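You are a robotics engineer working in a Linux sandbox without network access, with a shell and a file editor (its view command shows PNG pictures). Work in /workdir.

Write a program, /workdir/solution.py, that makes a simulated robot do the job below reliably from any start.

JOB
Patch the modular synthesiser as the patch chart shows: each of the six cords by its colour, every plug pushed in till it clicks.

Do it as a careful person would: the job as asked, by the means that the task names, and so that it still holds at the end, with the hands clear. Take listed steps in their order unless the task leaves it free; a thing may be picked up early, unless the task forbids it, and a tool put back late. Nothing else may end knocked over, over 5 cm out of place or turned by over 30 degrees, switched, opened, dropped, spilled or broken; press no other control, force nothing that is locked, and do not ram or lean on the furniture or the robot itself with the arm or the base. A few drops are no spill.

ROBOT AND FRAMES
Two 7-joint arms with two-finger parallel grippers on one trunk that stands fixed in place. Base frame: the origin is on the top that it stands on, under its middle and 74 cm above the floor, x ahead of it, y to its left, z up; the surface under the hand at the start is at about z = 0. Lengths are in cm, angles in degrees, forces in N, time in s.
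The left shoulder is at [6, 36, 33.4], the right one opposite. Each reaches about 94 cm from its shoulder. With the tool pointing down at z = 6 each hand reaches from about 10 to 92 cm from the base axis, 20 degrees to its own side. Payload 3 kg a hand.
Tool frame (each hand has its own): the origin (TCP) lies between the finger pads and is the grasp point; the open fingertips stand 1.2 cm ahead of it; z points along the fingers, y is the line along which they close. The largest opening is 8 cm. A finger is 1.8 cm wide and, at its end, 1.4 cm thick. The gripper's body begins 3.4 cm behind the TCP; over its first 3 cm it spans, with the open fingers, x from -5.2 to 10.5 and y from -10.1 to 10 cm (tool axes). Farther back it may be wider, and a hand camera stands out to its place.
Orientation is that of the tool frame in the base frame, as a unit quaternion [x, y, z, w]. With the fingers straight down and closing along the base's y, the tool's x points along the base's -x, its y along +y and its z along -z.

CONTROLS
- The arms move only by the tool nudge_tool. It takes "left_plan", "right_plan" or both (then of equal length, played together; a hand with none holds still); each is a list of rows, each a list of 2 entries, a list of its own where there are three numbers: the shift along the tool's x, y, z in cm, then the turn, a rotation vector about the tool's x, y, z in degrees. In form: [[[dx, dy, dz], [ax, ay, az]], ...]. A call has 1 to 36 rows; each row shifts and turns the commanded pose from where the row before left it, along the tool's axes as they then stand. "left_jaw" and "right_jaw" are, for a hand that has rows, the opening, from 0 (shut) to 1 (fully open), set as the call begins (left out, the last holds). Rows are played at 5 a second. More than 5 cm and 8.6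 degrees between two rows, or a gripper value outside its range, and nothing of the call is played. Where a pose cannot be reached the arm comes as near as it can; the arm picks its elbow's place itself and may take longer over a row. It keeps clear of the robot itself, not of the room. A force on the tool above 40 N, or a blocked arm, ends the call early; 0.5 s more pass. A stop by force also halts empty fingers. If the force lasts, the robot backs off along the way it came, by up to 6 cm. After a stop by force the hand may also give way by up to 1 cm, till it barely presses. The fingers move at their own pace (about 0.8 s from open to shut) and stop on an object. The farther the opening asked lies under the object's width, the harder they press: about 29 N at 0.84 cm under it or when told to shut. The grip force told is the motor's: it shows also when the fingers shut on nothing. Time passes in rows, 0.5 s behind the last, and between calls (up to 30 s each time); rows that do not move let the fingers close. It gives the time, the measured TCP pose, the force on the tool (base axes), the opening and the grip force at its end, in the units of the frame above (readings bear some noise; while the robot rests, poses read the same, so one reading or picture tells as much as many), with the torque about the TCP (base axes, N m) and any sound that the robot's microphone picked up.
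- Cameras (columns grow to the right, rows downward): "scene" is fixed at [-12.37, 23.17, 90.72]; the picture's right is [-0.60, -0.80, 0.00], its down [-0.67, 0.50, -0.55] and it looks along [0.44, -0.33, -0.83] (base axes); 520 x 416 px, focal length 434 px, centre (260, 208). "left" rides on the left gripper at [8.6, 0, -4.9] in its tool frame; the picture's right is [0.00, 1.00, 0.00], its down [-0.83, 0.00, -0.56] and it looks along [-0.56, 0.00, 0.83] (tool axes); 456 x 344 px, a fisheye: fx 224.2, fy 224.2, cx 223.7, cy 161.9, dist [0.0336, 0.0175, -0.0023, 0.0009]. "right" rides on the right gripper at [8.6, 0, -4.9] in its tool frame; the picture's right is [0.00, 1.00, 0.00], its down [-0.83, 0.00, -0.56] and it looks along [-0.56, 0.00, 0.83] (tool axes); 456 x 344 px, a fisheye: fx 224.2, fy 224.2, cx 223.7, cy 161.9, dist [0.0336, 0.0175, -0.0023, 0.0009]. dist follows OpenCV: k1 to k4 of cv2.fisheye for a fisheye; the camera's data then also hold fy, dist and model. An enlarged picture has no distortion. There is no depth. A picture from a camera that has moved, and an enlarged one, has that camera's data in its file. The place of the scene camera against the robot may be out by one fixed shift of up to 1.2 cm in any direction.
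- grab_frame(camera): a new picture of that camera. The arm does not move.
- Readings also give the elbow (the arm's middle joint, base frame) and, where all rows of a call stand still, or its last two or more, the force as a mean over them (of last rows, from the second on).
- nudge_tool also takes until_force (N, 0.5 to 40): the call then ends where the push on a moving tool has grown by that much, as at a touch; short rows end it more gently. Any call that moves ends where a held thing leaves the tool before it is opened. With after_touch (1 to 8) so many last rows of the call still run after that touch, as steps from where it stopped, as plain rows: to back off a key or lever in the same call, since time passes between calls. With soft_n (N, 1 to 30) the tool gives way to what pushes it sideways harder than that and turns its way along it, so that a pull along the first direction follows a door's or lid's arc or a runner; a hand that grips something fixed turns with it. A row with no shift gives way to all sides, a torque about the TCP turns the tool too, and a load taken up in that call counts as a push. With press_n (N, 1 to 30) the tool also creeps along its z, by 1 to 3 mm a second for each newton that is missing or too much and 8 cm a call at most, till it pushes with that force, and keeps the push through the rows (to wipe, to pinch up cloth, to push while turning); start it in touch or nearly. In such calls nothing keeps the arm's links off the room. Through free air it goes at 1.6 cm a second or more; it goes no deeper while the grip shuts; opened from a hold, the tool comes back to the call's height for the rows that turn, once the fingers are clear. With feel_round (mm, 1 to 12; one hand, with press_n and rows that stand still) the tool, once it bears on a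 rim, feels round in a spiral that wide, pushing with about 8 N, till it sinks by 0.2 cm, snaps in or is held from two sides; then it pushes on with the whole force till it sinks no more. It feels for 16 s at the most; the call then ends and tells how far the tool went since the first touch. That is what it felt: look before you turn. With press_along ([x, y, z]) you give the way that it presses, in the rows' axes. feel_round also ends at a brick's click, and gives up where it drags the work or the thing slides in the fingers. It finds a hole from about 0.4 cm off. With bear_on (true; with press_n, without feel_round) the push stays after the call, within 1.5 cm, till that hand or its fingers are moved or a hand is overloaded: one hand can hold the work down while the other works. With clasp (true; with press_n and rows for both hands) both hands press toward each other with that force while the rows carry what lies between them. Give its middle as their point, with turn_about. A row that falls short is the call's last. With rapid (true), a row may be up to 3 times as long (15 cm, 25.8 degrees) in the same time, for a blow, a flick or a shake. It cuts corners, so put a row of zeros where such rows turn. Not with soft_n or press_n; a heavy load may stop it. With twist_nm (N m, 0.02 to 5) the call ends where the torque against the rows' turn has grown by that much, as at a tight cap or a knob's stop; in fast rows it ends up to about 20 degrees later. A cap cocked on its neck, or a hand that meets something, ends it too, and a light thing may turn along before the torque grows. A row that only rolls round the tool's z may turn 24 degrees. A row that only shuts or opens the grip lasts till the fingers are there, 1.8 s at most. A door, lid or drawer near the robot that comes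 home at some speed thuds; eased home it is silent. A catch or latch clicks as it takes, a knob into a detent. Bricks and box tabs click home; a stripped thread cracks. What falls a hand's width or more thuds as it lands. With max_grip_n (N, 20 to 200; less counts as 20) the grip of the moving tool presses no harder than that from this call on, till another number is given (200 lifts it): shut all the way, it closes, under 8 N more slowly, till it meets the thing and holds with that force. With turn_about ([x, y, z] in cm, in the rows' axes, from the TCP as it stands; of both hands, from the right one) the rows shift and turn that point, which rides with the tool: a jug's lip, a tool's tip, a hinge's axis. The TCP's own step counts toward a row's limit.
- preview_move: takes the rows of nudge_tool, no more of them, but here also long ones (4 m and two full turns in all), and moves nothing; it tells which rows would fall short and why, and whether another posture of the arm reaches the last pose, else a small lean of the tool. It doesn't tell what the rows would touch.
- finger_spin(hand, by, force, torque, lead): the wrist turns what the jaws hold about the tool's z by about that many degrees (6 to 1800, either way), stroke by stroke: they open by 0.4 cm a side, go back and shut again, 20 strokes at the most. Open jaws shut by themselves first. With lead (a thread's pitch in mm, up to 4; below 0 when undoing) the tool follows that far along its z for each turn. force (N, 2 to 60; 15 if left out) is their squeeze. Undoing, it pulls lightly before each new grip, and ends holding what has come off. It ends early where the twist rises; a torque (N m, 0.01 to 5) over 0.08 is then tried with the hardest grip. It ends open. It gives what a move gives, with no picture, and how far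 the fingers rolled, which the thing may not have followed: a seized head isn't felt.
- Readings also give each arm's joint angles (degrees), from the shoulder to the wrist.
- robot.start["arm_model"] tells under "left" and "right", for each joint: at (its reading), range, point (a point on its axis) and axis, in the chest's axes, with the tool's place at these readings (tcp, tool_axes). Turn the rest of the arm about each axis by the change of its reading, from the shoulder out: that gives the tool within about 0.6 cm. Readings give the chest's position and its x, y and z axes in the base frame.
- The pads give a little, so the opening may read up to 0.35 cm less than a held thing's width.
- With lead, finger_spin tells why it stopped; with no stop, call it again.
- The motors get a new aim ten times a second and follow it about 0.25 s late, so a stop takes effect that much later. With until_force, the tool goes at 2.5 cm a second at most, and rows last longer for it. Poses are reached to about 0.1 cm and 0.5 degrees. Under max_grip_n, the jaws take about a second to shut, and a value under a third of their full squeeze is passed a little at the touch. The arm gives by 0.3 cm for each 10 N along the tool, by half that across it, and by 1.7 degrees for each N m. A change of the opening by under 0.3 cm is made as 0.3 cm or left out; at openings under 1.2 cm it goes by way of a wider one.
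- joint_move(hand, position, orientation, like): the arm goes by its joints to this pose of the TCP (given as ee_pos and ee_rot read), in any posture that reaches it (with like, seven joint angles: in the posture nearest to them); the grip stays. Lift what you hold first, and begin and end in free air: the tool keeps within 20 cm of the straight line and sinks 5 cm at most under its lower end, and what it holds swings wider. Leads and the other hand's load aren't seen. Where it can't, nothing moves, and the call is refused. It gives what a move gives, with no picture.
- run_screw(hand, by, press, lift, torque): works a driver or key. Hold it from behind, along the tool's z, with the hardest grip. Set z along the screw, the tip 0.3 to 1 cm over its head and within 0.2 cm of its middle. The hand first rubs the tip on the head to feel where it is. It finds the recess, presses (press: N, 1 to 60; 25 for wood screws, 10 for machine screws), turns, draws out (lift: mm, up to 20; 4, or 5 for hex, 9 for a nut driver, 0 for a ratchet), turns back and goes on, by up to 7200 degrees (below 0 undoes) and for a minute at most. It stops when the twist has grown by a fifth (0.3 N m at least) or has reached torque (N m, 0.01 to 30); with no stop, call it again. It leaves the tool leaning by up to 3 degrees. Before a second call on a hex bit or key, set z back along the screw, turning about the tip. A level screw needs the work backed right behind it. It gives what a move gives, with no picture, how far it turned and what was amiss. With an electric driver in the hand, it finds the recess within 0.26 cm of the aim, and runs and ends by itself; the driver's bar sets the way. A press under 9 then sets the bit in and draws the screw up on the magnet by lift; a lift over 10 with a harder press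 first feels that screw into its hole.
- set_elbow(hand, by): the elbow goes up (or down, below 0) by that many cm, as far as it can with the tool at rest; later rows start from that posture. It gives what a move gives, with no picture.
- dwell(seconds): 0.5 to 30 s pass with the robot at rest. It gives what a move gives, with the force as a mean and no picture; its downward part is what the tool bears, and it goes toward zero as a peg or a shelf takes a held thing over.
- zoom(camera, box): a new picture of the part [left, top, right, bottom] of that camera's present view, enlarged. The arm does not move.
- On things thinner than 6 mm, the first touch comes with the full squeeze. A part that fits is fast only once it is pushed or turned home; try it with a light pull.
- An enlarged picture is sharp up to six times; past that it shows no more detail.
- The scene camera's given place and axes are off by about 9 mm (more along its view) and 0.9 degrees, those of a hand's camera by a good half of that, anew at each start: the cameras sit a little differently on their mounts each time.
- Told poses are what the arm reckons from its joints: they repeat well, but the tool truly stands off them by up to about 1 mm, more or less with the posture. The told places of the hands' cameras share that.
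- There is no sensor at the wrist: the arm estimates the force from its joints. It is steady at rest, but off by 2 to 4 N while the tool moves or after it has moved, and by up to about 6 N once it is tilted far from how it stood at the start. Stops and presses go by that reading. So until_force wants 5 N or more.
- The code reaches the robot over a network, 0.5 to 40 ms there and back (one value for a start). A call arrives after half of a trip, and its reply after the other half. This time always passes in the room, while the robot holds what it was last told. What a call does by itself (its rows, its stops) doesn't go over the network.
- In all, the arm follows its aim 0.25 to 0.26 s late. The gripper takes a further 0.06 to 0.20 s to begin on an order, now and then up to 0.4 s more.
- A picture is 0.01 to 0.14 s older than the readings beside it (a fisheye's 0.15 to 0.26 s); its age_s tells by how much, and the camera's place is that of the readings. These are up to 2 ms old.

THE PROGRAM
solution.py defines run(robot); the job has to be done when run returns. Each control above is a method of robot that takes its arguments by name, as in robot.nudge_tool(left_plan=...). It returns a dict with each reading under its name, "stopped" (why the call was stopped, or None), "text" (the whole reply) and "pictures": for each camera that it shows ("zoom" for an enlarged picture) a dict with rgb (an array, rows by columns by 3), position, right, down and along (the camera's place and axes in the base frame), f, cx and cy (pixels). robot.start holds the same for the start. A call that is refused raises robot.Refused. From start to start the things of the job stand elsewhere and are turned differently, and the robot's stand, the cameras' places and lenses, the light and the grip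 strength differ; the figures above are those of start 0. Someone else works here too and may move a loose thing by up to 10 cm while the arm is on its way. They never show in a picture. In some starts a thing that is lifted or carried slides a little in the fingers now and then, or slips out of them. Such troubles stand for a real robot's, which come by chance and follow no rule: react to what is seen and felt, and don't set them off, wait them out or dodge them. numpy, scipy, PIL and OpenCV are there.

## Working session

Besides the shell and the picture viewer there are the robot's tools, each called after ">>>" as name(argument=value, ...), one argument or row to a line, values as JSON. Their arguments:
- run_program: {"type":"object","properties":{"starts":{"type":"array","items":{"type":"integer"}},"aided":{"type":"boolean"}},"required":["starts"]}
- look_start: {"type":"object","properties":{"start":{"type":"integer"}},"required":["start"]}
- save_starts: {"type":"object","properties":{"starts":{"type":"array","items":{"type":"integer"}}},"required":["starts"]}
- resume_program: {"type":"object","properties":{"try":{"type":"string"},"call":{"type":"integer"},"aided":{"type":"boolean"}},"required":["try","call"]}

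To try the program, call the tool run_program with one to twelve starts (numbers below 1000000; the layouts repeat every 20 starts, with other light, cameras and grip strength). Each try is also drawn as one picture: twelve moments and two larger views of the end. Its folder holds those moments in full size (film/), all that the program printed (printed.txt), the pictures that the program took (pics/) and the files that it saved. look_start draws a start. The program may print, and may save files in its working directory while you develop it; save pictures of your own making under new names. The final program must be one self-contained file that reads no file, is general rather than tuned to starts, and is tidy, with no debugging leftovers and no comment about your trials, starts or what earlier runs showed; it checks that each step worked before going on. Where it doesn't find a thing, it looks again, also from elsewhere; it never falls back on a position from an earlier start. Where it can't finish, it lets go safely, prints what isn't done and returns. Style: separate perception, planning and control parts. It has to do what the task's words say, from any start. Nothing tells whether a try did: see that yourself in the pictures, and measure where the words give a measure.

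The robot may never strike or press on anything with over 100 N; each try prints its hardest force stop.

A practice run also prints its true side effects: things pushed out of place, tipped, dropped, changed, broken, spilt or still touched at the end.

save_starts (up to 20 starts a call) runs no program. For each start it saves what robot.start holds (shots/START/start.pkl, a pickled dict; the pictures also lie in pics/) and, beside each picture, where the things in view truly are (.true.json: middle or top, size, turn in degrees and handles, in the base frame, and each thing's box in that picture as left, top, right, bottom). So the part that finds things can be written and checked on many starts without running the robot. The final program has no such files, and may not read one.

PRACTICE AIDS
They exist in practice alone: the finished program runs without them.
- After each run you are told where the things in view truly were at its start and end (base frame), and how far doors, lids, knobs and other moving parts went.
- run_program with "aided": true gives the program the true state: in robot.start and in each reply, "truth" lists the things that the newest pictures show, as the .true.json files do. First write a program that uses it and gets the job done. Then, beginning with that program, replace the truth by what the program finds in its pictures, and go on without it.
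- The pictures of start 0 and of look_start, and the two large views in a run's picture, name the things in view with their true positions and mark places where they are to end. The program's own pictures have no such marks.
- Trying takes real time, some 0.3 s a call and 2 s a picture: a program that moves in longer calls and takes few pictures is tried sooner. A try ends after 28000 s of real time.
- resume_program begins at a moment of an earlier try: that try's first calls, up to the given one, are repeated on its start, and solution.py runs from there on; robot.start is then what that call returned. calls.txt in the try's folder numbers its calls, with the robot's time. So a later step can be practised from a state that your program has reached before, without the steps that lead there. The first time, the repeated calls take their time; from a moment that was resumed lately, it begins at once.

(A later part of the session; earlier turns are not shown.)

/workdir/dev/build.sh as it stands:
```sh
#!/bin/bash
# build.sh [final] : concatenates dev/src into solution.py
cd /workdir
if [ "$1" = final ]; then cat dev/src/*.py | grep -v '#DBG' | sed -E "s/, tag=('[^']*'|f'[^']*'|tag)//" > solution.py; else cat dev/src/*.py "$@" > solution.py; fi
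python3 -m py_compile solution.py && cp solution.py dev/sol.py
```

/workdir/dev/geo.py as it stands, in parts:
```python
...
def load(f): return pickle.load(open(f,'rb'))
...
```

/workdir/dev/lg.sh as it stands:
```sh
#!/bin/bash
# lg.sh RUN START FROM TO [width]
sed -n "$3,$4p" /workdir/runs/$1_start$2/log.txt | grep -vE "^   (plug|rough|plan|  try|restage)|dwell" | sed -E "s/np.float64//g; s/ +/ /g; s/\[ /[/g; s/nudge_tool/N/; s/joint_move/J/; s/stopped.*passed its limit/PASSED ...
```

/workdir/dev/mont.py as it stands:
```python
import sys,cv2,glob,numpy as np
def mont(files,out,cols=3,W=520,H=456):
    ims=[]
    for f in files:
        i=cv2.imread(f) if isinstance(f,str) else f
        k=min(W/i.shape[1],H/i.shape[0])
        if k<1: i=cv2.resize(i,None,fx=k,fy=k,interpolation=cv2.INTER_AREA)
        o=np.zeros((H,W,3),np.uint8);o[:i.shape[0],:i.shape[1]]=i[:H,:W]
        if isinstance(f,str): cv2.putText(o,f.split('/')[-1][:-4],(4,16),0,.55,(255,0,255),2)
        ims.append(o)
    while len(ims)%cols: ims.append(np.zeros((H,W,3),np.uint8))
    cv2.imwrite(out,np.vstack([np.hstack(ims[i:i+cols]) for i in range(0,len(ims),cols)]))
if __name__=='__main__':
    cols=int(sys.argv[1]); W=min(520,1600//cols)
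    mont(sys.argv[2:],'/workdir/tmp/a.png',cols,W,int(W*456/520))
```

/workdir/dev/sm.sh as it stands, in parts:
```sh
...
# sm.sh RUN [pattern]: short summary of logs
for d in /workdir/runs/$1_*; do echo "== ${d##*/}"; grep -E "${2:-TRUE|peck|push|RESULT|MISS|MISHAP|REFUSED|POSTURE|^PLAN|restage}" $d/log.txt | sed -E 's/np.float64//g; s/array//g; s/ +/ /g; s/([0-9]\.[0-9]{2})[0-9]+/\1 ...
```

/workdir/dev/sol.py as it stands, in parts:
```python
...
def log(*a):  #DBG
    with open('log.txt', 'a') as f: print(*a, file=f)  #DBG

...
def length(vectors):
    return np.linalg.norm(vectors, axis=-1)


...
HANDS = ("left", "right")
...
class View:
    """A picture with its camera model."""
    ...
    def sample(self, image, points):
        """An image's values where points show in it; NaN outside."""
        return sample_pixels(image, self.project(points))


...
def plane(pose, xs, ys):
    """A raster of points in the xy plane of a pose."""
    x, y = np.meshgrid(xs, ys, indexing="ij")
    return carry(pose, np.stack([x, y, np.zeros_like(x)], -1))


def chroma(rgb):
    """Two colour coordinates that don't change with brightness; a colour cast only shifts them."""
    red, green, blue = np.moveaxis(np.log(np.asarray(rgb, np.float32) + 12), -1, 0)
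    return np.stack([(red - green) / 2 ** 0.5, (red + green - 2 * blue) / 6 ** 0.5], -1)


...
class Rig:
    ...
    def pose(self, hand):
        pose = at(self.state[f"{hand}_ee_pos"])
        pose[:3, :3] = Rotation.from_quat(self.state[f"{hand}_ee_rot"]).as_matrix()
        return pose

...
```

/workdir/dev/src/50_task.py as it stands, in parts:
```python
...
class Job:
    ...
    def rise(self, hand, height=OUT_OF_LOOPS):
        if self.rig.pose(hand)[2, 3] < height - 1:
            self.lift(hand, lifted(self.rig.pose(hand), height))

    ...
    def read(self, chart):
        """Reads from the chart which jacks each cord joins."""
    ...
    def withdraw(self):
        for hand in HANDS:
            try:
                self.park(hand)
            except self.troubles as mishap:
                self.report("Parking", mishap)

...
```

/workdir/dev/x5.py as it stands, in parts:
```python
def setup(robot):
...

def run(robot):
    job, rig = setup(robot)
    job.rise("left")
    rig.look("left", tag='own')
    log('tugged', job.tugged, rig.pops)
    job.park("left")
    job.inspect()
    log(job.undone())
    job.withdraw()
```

```bash
cd /workdir; dev/lg.sh 034 137 1 90 200 | grep -vE "shot|holes" | sed -E 's/q \[[^]]*\]//; s/stopped in row/STOP/' | cut -c1-110 | head -60
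```

```text
 t=1637.9 N left p [28.34 -13.36 12.81] F [-1.7 -0.9 -8.4] w 1.92  STOP 2 (left hand): the force on the tool c
 TUG left [28.34 -13.36 12.81] [-1.7 -0.9 -8.4] 11.0 [0. -0. 0.]
 t=1639.4 N left p [28.49 -13.51 10.77] F [-0.3 -3.1 0.9] w 1.92  
 t=1640.6 N left p [28.34 -13.31 10.51] F [-0.1 -2.8 -0.4] w 6.97  
 t=1647.6 N left p [28.37 -13.33 26.01] F [-0.7 -1.2 -0.7] w 6.97  
tugged {'ENVELOPE GATE', 'OSCILLATOR TRIANGLE', 'ENVELOPE OUT'} 0
 t=1650.0 J left p [36.9 -7.87 32.09] F [-0.7 -1.1 0.2] w 6.97  
 t=1652.7 J left p [32.33 43.11 62.61] F [-0.5 -1.3 -0.6] w 6.97  
 t=1655.8 J right p [23.39 -3.79 27.93] F [-1.3 -1.8 3.3] w 2.96  
 t=1660.4 J right p [23.09 -6.98 28.02] F [-1.3 -1.3 4. ] w 2.96  
 t=1664.2 J right p [25.76 -18.47 27.08] F [-1.5 -1.1 2.2] w 2.96  
 t=1670.4 J right p [31.18 -37.55 26.56] F [-0.2 0.1 1.3] w 2.96  
CHECK {'KEYS PITCH': 0.98, 'OSCILLATOR PITCH': 0.98, 'KEYS GATE': 0.93, 'ENVELOPE GATE': 1.0, 'OSCILLATOR TRIA
 t=1675.2 J right p [32.37 -28.95 62.63] F [-1.6 -1.2 0.6] w 2.96  
 t=1677.3 J left p [45.57 18.12 50.5 ] F [0.2 -0.9 -0.1] w 6.97  
 t=1679.8 J left p [28.47 -13.57 16.05] F [0. -2.8 0.4] w 6.97  
 t=1681.3 N left p [28.5 -13.46 11.72] F [0.3 -0.6 -0.1] w 2.56  
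 t=1684.7 N left p [28.5 -13.52 7.16] F [-1.2 -1.4 2.2] w 2.54  
 t=1686.3 N left p [28.5 -13.53 7.18] F [-1.4 -2. 1.8] w 1.1  
 t=1687.4 N left p [28.5 -13.53 7.18] F [-1.4 -2.2 1.8] w 1.1  
 t=1689.3 N left p [28.51 -13.57 7.16] F [-3.1 0.1 18.6] w 1.1  
 t=1691.2 N left p [28.51 -13.58 7.17] F [-1.9 -0.9 4.7] w 1.1  
 t=1692.6 N left p [28.5 -13.58 7.06] F [-1.4 -0.5 2.8] w 1.91  
 t=1693.9 N left p [28.5 -13.45 9.06] F [-0.4 -1.7 -1. ] w 1.91  
 t=1695.5 N left p [28.5 -13.46 9.06] F [-0.6 -1.8 -0.9] w 0.62  
 GAUGE left False 0.16 0.62
 t=1696.8 N left p [28.5 -13.46 9.05] F [-0.6 -1.4 -0.9] w 1.92  
 t=1704.1 N left p [28.5 -13.41 26.07] F [0. -0.5 -0.3] w 1.92  
 t=1705.4 J left p [28.54 -6.67 16.02] F [0.5 -1.7 -0.3] w 1.92  
 t=1706.3 N left p [28.42 -6.73 11.7 ] F [0.1 -2.8 1.1] w 2.52  
 t=1709.7 N left p [28.38 -6.72 7.26] F [-0.2 -0.8 3. ] w 2.52  
 t=1711.2 N left p [28.38 -6.8 7.35] F [-0.9 -2.6 4.4] w 1.13  
 t=1712.4 N left p [28.42 -6.8 7.35] F [-0.3 -2.7 4.8] w 1.13  
 t=1714.3 N left p [28.5 -6.84 7.34] F [-1.4 0.9 18.3] w 1.13  
 t=1716.2 N left p [28.5 -6.85 7.34] F [1.7 -1.9 3.6] w 1.13  
 t=1717.6 N left p [28.4 -6.83 7.24] F [0.3 -2.3 2. ] w 1.93  
 t=1718.8 N left p [28.41 -6.66 9.08] F [1.3 -3. -1.1] w 1.93  
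 t=1720.2 N left p [28.43 -6.69 9.1 ] F [2.1 -3.7 0. ] w 0.61  
 GAUGE left False 0.2 0.61
 t=1721.5 N left p [28.43 -6.69 9.09] F [1.1 -2.5 -0.4] w 1.91  
 t=1728.8 N left p [28.48 -6.63 25.91] F [-0.4 -1.7 -2.6] w 1.91  
 t=1730.2 J left p [32.33 -11.85 15.94] F [-0.8 -0.9 -0.4] w 1.91  
 t=1731.2 N left p [32.27 -11.81 11.79] F [0.8 -1.3 0.9] w 2.51  
 t=1734.6 N left p [32.32 -11.8 7.18] F [-0.2 -1.3 1.2] w 2.51  
 t=1735.9 N left p [32.32 -11.83 7.19] F [-0.6 -2.5 1.2] w 1.1  
 t=1737.0 N left p [32.32 -11.83 7.19] F [-0.6 -2.8 1.2] w 1.1  
 t=1739.0 N left p [32.32 -11.86 7.18] F [-2.7 -1. 17.7] w 1.1  
 t=1740.9 N left p [32.33 -11.87 7.19] F [0.5 -1.5 5.3] w 1.1  
 t=1742.7 N left p [32.33 -11.87 7.19] F [-0.3 -1.3 1. ] w 1.9  
 t=1744.0 N left p [32.23 -11.79 8.87] F [-0.4 -1.8 -2. ] w 1.9  
 t=1744.7 N left p [32.38 -11.81 9.12] F [-1.1 -1.2 -1.5] w 1.9  
 t=1746.2 N left p [32.38 -11.82 9.12] F [-1.1 -1.4 -1. ] w 0.6  
 GAUGE left False 0.22 0.6
 t=1747.5 N left p [32.38 -11.82 9.12] F [-1.1 -1.1 -1.1] w 1.9  
 t=1754.9 N left p [32.28 -11.87 25.98] F [0.2 -1.6 -1.3] w 1.9  
[]
 t=1758.6 J left p [32.32 43.11 62.56] F [1.2 -1. -0.4] w 1.9  
```

```bash
cd /workdir/dev; python3 - <<'E'
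s=open('x5.py').read()
s=s[:s.index('def run(')]+'''def run(robot):
    job, rig = setup(robot)
    ways = job.motion.ways_out
    log('ways', len(ways(rig.pose("left"))))
    job.motion.ways_out = lambda c: ways(c)[:0:-1]
    job.motion.widest = lambda p: 1.9
    job.rise("left")
    log('tugged', job.tugged, rig.pops)
    job.withdraw()
'''
open('x6.py','w').write(s)
E
./build.sh dev/x6.py
```

```text
(no output)
```

>>> resume_program(
  try="032_start137",
  call=875,
)

```text
start 137: the program ran to its end; ended at 1653 s after 8 calls; force stops 0; side effects: none; picture: runs/035_start137/film.png
truly, at the start (base frame, cm): red patch cord middle [9.6, 16.7, 0.2]; red patch plug middle [9.6, 5.7, 0.6], turned -169.0 degrees; red patch plug middle [13.5, 6.4, 0.6], turned -170.0 degrees; yellow patch cord middle [24.4, 19.8, 0.2]; yellow patch plug middle [25.7, 8.9, 0.6], turned 17.0 degrees; yellow patch plug middle [29.5, 10.0, 0.6], turned 16.0 degrees; blue patch cord middle [39.0, 24.0, 0.2]; blue patch plug middle [41.8, 13.4, 0.6], turned -154.0 degrees; blue patch plug middle [45.4, 15.1, 0.6], turned 25.0 degrees; green patch cord middle [20.6, -51.5, 0.2]; green patch plug middle [17.2, -41.0, 0.6], turned 7.0 degrees; green patch plug middle [21.2, -40.5, 0.6], turned -172.0 degrees; orange patch cord middle [33.5, -59.2, 0.2]; orange patch plug middle [30.5, -48.6, 0.6], turned 5.0 degrees; orange patch plug middle [34.4, -48.2, 0.6], turned 5.0 degrees; purple patch cord middle [48.9, -49.7, 0.2]
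truly, at the end (base frame, cm): red patch cord middle [38.4, -0.4, 8.2]; red patch plug middle [32.3, 1.7, 6.2], turned 156.0 degrees; red patch plug middle [32.3, -5.1, 6.2], turned -158.0 degrees; yellow patch cord middle [35.2, -3.5, 12.4]; yellow patch plug middle [28.5, -1.7, 6.3], turned -150.0 degrees; yellow patch plug middle [32.3, -11.9, 6.2], turned -50.0 degrees; blue patch cord middle [27.4, -15.9, 14.4]; blue patch plug middle [28.5, -6.8, 6.2], turned -152.0 degrees; blue patch plug middle [28.5, -27.2, 6.2], turned 4.0 degrees; green patch cord middle [34.6, -29.1, 7.9]; green patch plug middle [32.3, -22.1, 6.3], turned -37.0 degrees; green patch plug middle [32.3, -25.5, 6.2], turned -68.0 degrees; orange patch cord middle [35.8, -36.0, 10.7]; orange patch plug middle [32.3, -28.9, 6.2], turned -2.0 degrees; orange patch plug middle [32.3, -32.3, 6.3], turned -18.0 degrees; purple patch cord middle [29.3, -23.9, 8.8]
```

```bash
cd /workdir; dev/build.sh; dev/lg.sh 035 137 1 90 200 | sed -E 's/stopped in row/STOP/' | cut -c1-130 | head -20; cd tmp/m; (KEEL=0.1 SC=2 timeout 560 python3 ../../dev/t2.py 0 13 7 1 > a.txt 2>&1 &  KEEL=0.1 SC=2 timeout 560 python3 ../../dev/t2.py 0 6 5 17 > b.txt 2>&1; wait); tail -12 a.txt b.txt | cut -c1-220
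```

```text
ways 5
 t=1637.9 N left p [28.34 -13.36 12.81] F [-1.7 -0.9 -8.4] w 1.92 q [69 18 -4 129 2 34 54] STOP 2 (left hand): the force on the to
 TUG left [28.34 -13.36 12.81] [-1.7 -0.9 -8.4] 11.0 [0. -9. -2.]
 t=1639.4 N left p [28.49 -13.51 10.77] F [-0.3 -3.1 0.9] w 1.92 q [69 20 -3 129 2 31 54] 
 t=1641.5 N left p [28.03 -15.9 11.13] F [0.3 1. 0.7] w 1.94 q [66 21 1 129 9 25 49] STOP 4 (left hand): the force on the tool cha
 t=1649.0 N left p [28.32 -13.37 26.06] F [-1. -1.1 0. ] w 1.92 q [65 4 1 125 0 51 55] 
tugged {'OSCILLATOR TRIANGLE', 'ENVELOPE GATE', 'ENVELOPE OUT'} 0
 t=1650.2 J left p [36.86 -7.88 32.13] F [-0.4 -1. 1. ] w 1.92 q [58 -2 -3 122 0 58 47] 
 t=1652.8 J left p [32.34 43.09 62.57] F [-0.2 -1.6 -0.2] w 1.92 q [-15 -45 0 115 0 105 0] tail: option used in invalid context -- 1
```

```bash
cd /workdir/tmp/m; for f in a.txt b.txt; do tail -n 8 $f | cut -c1-240; done
```

```text
13 -16.0 (rc0:2) R r2/0/6 r1/0/3 [tpko] (lb0:13) (lb0:4) r1/0/3 | (rb0:1) r0/0/3 r1/0/3 | (lb2:5) r3/0/7 r2/0/4 | (rc0:2) r1/0/3 r2/0/5 [tpko] (lb0:1) r1/0/3 | (rb1:1) r2/0/5 r3/0/5 | (rb1:1) r1/0/4 r1/0/4 | [] sim 1599 cpu 51
numpy/_core/fromnumeric.py:3860: RuntimeWarning: Mean of empty slice.
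  return _methods._mean(a, axis=axis, dtype=dtype,
numpy/_core/_methods.py:136: RuntimeWarning: invalid value encountered in divide
  ret = um.true_divide(
7 -6.0 (lc0:9) l1/2/4 r1/0/2 [tpko] (lb0:2) r1/0/4 | (lb0:8) r3/0/7 r2/0/4 | (rb2:1) r1/1/5 r1/0/3 [tpko] (lb0:1) r2/0/3 | r2/1/4 PROUD r1/0/3 | (rb0:2) r2/0/4 r1/0/3 | r2/0/6 l2/0/4 | [] sim 1479 cpu 43
1 -16.0 (rc0:6) r0/0/11 r3/0/5 | (rb0:2) r0/1/13 (rb0:4) r3/1/5 | (lc1:3) r1/0/3 r1/0/3 | (rb0:3) r2/0/4 r2/0/5 | (rb1:1) r0/0/4 r2/2/7 [tpko] (lb0:1) r1/2/6 | r4/4/16 r2/0/6 | [] sim 1444 cpu 47
numpy/_core/fromnumeric.py:3860: RuntimeWarning: Mean of empty slice.
  return _methods._mean(a, axis=axis, dtype=dtype,
numpy/_core/_methods.py:136: RuntimeWarning: invalid value encountered in divide
  ret = um.true_divide(
6 -5.0 (rc1:8) r2/0/12 l2/1/4 | (lb0:6) R r1/0/11 [tpko] (lb0:5) r3/0/13 (rb2:5) r2/0/4 | (rb0:6) r1/0/3 r1/2/4 | (rb0:3) r2/2/6 r1/0/3 | (rb0:4) r1/0/2 r1/0/4 PROUD | R r2/0/5 [tpko] (lb0:4) r5/0/8 r2/0/3 | [] sim 1666 cpu 61
5 -18.0 (rc0:3) R r1/0/8 r1/0/3 [tpko] (lb0:14) (rb1:6) r2/0/4 | (rb0:2) R r0/0/6 (rb0:2) r1/0/4 | r1/0/3 r2/0/4 PROUD PROUD | r2/0/3 r1/0/3 | (lb0:2) r2/0/5 r3/0/5 | r2/0/5 r1/0/4 | [] sim 1508 cpu 38
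17 -16.0 (rc0:5) r1/0/4 r2/0/5 | (rb0:2) r1/0/6 [tpko] (lb0:2) R r1/0/7 [tpko] (lb0:3) r1/0/7 r1/0/4 | (lb2:3) R r1/0/2 r1/0/3 | (lb0:6) r1/0/2 r1/0/3 | r1/0/3 r1/0/4 | r2/0/6 r2/0/4 [tpko] (lb0:6) r1/0/3 [tpko] (lb0:4) r2/0/5 [tpko] (lb0:4
```

>>> save_starts(
  starts=[148,149,150,151,152,153,154,155,156,157,158,159,160,161,162,163,164,165,166,167],
)

```text
shots/148: start.pkl, pics/000_scene.true.json, pics/000_right.true.json, pics/000_left.true.json
shots/149: start.pkl, pics/000_scene.true.json, pics/000_right.true.json, pics/000_left.true.json
shots/150: start.pkl, pics/000_scene.true.json, pics/000_right.true.json, pics/000_left.true.json
shots/151: start.pkl, pics/000_scene.true.json, pics/000_right.true.json, pics/000_left.true.json
shots/152: start.pkl, pics/000_scene.true.json, pics/000_right.true.json, pics/000_left.true.json
shots/153: start.pkl, pics/000_scene.true.json, pics/000_right.true.json, pics/000_left.true.json
shots/154: start.pkl, pics/000_scene.true.json, pics/000_right.true.json, pics/000_left.true.json
shots/155: start.pkl, pics/000_scene.true.json, pics/000_right.true.json, pics/000_left.true.json
shots/156: start.pkl, pics/000_scene.true.json, pics/000_right.true.json, pics/000_left.true.json
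shots/157: start.pkl, pics/000_scene.true.json, pics/000_right.true.json, pics/000_left.true.json
shots/158: start.pkl, pics/000_scene.true.json, pics/000_right.true.json, pics/000_left.true.json
shots/159: start.pkl, pics/000_scene.true.json, pics/000_right.true.json, pics/000_left.true.json
shots/160: start.pkl, pics/000_scene.true.json, pics/000_right.true.json, pics/000_left.true.json
shots/161: start.pkl, pics/000_scene.true.json, pics/000_right.true.json, pics/000_left.true.json
shots/162: start.pkl, pics/000_scene.true.json, pics/000_right.true.json, pics/000_left.true.json
shots/163: start.pkl, pics/000_scene.true.json, pics/000_right.true.json, pics/000_left.true.json
shots/164: start.pkl, pics/000_scene.true.json, pics/000_right.true.json, pics/000_left.true.json
shots/165: start.pkl, pics/000_scene.true.json, pics/000_right.true.json, pics/000_left.true.json
shots/166: start.pkl, pics/000_scene.true.json, pics/000_right.true.json, pics/000_left.true.json
shots/167: start.pkl, pics/000_scene.true.json, pics/000_right.true.json, pics/000_left.true.json
```

```bash
ls /workdir/shots | tr '\n' ' '
```

```text
0 1 10 11 12 13 14 148 149 15 150 151 152 153 154 155 156 157 158 159 16 160 161 162 163 164 165 166 167 17 18 19 2 3 4 5 6 7 8 9 
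```

>>> save_starts(
  starts=[168,169,170,171,172,173,174,175,176,177,178,179,180,181,182,183,184,185,186,187],
)

```text
shots/168: start.pkl, pics/000_scene.true.json, pics/000_right.true.json, pics/000_left.true.json
shots/169: start.pkl, pics/000_scene.true.json, pics/000_right.true.json, pics/000_left.true.json
shots/170: start.pkl, pics/000_scene.true.json, pics/000_right.true.json, pics/000_left.true.json
shots/171: start.pkl, pics/000_scene.true.json, pics/000_right.true.json, pics/000_left.true.json
shots/172: start.pkl, pics/000_scene.true.json, pics/000_right.true.json, pics/000_left.true.json
shots/173: start.pkl, pics/000_scene.true.json, pics/000_right.true.json, pics/000_left.true.json
shots/174: start.pkl, pics/000_scene.true.json, pics/000_right.true.json, pics/000_left.true.json
shots/175: start.pkl, pics/000_scene.true.json, pics/000_right.true.json, pics/000_left.true.json
shots/176: start.pkl, pics/000_scene.true.json, pics/000_right.true.json, pics/000_left.true.json
shots/177: start.pkl, pics/000_scene.true.json, pics/000_right.true.json, pics/000_left.true.json
shots/178: start.pkl, pics/000_scene.true.json, pics/000_right.true.json, pics/000_left.true.json
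shots/179: start.pkl, pics/000_scene.true.json, pics/000_right.true.json, pics/000_left.true.json
shots/180: start.pkl, pics/000_scene.true.json, pics/000_right.true.json, pics/000_left.true.json
shots/181: start.pkl, pics/000_scene.true.json, pics/000_right.true.json, pics/000_left.true.json
shots/182: start.pkl, pics/000_scene.true.json, pics/000_right.true.json, pics/000_left.true.json
shots/183: start.pkl, pics/000_scene.true.json, pics/000_right.true.json, pics/000_left.true.json
shots/184: start.pkl, pics/000_scene.true.json, pics/000_right.true.json, pics/000_left.true.json
shots/185: start.pkl, pics/000_scene.true.json, pics/000_right.true.json, pics/000_left.true.json
shots/186: start.pkl, pics/000_scene.true.json, pics/000_right.true.json, pics/000_left.true.json
shots/187: start.pkl, pics/000_scene.true.json, pics/000_right.true.json, pics/000_left.true.json
```

>>> save_starts(
  starts=[188,189,190,191,192,193,194,195,196,197,198,199,200,201,202,203,204,205,206,207],
)

```text
shots/188: start.pkl, pics/000_scene.true.json, pics/000_right.true.json, pics/000_left.true.json
shots/189: start.pkl, pics/000_scene.true.json, pics/000_right.true.json, pics/000_left.true.json
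shots/190: start.pkl, pics/000_scene.true.json, pics/000_right.true.json, pics/000_left.true.json
shots/191: start.pkl, pics/000_scene.true.json, pics/000_right.true.json, pics/000_left.true.json
shots/192: start.pkl, pics/000_scene.true.json, pics/000_right.true.json, pics/000_left.true.json
shots/193: start.pkl, pics/000_scene.true.json, pics/000_right.true.json, pics/000_left.true.json
shots/194: start.pkl, pics/000_scene.true.json, pics/000_right.true.json, pics/000_left.true.json
shots/195: start.pkl, pics/000_scene.true.json, pics/000_right.true.json, pics/000_left.true.json
shots/196: start.pkl, pics/000_scene.true.json, pics/000_right.true.json, pics/000_left.true.json
shots/197: start.pkl, pics/000_scene.true.json, pics/000_right.true.json, pics/000_left.true.json
shots/198: start.pkl, pics/000_scene.true.json, pics/000_right.true.json, pics/000_left.true.json
shots/199: start.pkl, pics/000_scene.true.json, pics/000_right.true.json, pics/000_left.true.json
shots/200: start.pkl, pics/000_scene.true.json, pics/000_right.true.json, pics/000_left.true.json
shots/201: start.pkl, pics/000_scene.true.json, pics/000_right.true.json, pics/000_left.true.json
shots/202: start.pkl, pics/000_scene.true.json, pics/000_right.true.json, pics/000_left.true.json
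shots/203: start.pkl, pics/000_scene.true.json, pics/000_right.true.json, pics/000_left.true.json
shots/204: start.pkl, pics/000_scene.true.json, pics/000_right.true.json, pics/000_left.true.json
shots/205: start.pkl, pics/000_scene.true.json, pics/000_right.true.json, pics/000_left.true.json
shots/206: start.pkl, pics/000_scene.true.json, pics/000_right.true.json, pics/000_left.true.json
shots/207: start.pkl, pics/000_scene.true.json, pics/000_right.true.json, pics/000_left.true.json
```

>>> save_starts(
  starts=[208,209,210,211,212,213,214,215,216,217,218,219,220,221,222,223,224,225,226,133],
)

```text
shots/208: start.pkl, pics/000_scene.true.json, pics/000_right.true.json, pics/000_left.true.json
shots/209: start.pkl, pics/000_scene.true.json, pics/000_right.true.json, pics/000_left.true.json
shots/210: start.pkl, pics/000_scene.true.json, pics/000_right.true.json, pics/000_left.true.json
shots/211: start.pkl, pics/000_scene.true.json, pics/000_right.true.json, pics/000_left.true.json
shots/212: start.pkl, pics/000_scene.true.json, pics/000_right.true.json, pics/000_left.true.json
shots/213: start.pkl, pics/000_scene.true.json, pics/000_right.true.json, pics/000_left.true.json
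shots/214: start.pkl, pics/000_scene.true.json, pics/000_right.true.json, pics/000_left.true.json
shots/215: start.pkl, pics/000_scene.true.json, pics/000_right.true.json, pics/000_left.true.json
shots/216: start.pkl, pics/000_scene.true.json, pics/000_right.true.json, pics/000_left.true.json
shots/217: start.pkl, pics/000_scene.true.json, pics/000_right.true.json, pics/000_left.true.json
shots/218: start.pkl, pics/000_scene.true.json, pics/000_right.true.json, pics/000_left.true.json
shots/219: start.pkl, pics/000_scene.true.json, pics/000_right.true.json, pics/000_left.true.json
shots/220: start.pkl, pics/000_scene.true.json, pics/000_right.true.json, pics/000_left.true.json
shots/221: start.pkl, pics/000_scene.true.json, pics/000_right.true.json, pics/000_left.true.json
shots/222: start.pkl, pics/000_scene.true.json, pics/000_right.true.json, pics/000_left.true.json
shots/223: start.pkl, pics/000_scene.true.json, pics/000_right.true.json, pics/000_left.true.json
shots/224: start.pkl, pics/000_scene.true.json, pics/000_right.true.json, pics/000_left.true.json
shots/225: start.pkl, pics/000_scene.true.json, pics/000_right.true.json, pics/000_left.true.json
shots/226: start.pkl, pics/000_scene.true.json, pics/000_right.true.json, pics/000_left.true.json
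shots/133: start.pkl, pics/000_scene.true.json, pics/000_right.true.json, pics/000_left.true.json
```

```bash
cd /workdir/dev; cat > t44.py <<'E'
from dl import *
P=plane(np.eye(4), np.arange(15, 75,.5), np.arange(-60, 45,.5)); W=chroma((200,165,110)); R=[]
for s in [133]+list(range(148,227)):
    st=pickle.load(open(f'/workdir/shots/{s}/start.pkl','rb'))
    for h in HANDS:
        v=View(st['pictures'][h]); rgb=v.sample(v.rgb,P).reshape(-1,3); rgb=rgb[np.isfinite(rgb[:,0])]
        c=chroma(rgb)-W; ok=length(c-.03)<.28
        g=v.rgb.astype(float).mean(2); hp=g-cv2.GaussianBlur(g,(0,0),1.2)
        R.append((s,h[0],*np.median(rgb[ok],0),*np.median(c[ok],0),(rgb[ok].max(1)>245).mean(),np.median(abs(hp))/np.median(g)*100,np.percentile(abs(hp),99.5)/np.median(g)*100))
def show(t,key,n=5):
    print(t); [print('  ',r[0],'L%d'%(r[0]%20),r[1],np.array(r[2:5]).round(),np.array(r[5:])) for r in sorted(R,key=key)[:n]]
show('bright',lambda r:-r[3]);show('dark',lambda r:r[3],4);show('warm',lambda r:-r[6]-r[5]);show('cold',lambda r:r[6],4);show('green',lambda r:r[5]-.3*r[6],3);show('magenta',lambda r:-r[5]+.3*r[6],3);show('noisy',lambda r:-r[8],3);show('blurry',lambda r:r[9],4)
E
python3 t44.py
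```

```text
bright
   153 L13 l [254. 230. 155.] [-0.07 -0.05  0.74  0.28 14.18]
   133 L13 r [254. 204. 125.] [-0.    0.05  0.72  0.8  43.9 ]
   170 L10 r [242. 201. 136.] [-0.02 -0.01  0.47  0.55 23.13]
   168 L8 l [238. 198. 136.] [-0.01 -0.03  0.37  0.59 15.21]
   178 L18 l [220. 181. 122.] [-0.   -0.01  0.05  0.45 24.2 ]
dark
   150 L10 r [143. 114.  79.] [ 0.02 -0.03  0.    0.58 16.38]
   185 L5 r [149. 118.  77.] [ 0.02  0.    0.    0.93 22.21]
   184 L4 r [145. 121.  80.] [-0.01 -0.03  0.    1.3  40.07]
   220 L0 l [142. 122.  84.] [-0.03 -0.05  0.    0.53 14.11]
warm
   218 L18 r [164. 131.  75.] [ 0.03  0.12  0.    0.52 16.41]
   226 L6 l [193. 141.  91.] [ 0.08  0.05  0.    0.69 27.27]
   207 L7 r [188. 146.  91.] [ 0.04  0.08  0.    0.54 25.74]
   221 L1 l [192. 148.  94.] [ 0.04  0.05  0.    0.89 24.04]
   166 L6 r [178. 143.  92.] [ 0.03  0.04  0.    0.93 30.75]
cold
   188 L8 l [158. 129. 103.] [-0.03 -0.18  0.    0.57 44.4 ]
   214 L14 l [199. 168. 114.] [-0.04 -0.12  0.    0.71 43.25]
   174 L14 l [175. 160. 115.] [-0.07 -0.11  0.    1.18 28.96]
   167 L7 l [195. 180. 130.] [-0.07 -0.11  0.    1.02 38.59]
green
   153 L13 l [254. 230. 155.] [-0.07 -0.05  0.74  0.28 14.18]
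   167 L7 l [195. 180. 130.] [-0.07 -0.11  0.    1.02 38.59]
   183 L3 r [168. 147.  96.] [-0.05 -0.03  0.    0.99 20.02]
magenta
   226 L6 l [193. 141.  91.] [ 0.08  0.05  0.    0.69 27.27]
   171 L11 l [192. 153. 107.] [ 0.02 -0.03  0.03  1.08 35.62]
   164 L4 l [182. 146.  97.] [ 0.03 -0.01  0.    1.   18.72]
noisy
   149 L9 l [171. 140.  90.] [ 0.    0.    0.    1.54 30.12]
   209 L9 l [166. 137.  95.] [-0.   -0.05  0.    1.43 41.37]
   224 L4 r [163. 136.  88.] [-0.    0.01  0.    1.36 30.38]
blurry
   217 L17 r [206. 169. 112.] [ 0.01  0.02  0.    0.88 12.98]
   220 L0 l [142. 122.  84.] [-0.03 -0.05  0.    0.53 14.11]
   186 L6 r [188. 153. 100.] [ 0.02  0.02  0.    0.59 14.16]
   153 L13 l [254. 230. 155.] [-0.07 -0.05  0.74  0.28 14.18]
```

```bash
cd /workdir; dev/build.sh; rm -rf dev/src_036; cp -r dev/src dev/src_036; diff <(cat dev/src/*.py) solution.py && echo same; grep -c "def run" solution.py; diff -rq dev/src dev/src_032
```

```text
same
1
Files dev/src/10_base.py and dev/src_032/10_base.py differ
Files dev/src/20_see.py and dev/src_032/20_see.py differ
Files dev/src/30_plan.py and dev/src_032/30_plan.py differ
Files dev/src/40_ctrl.py and dev/src_032/40_ctrl.py differ
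Files dev/src/50_task.py and dev/src_032/50_task.py differ
```

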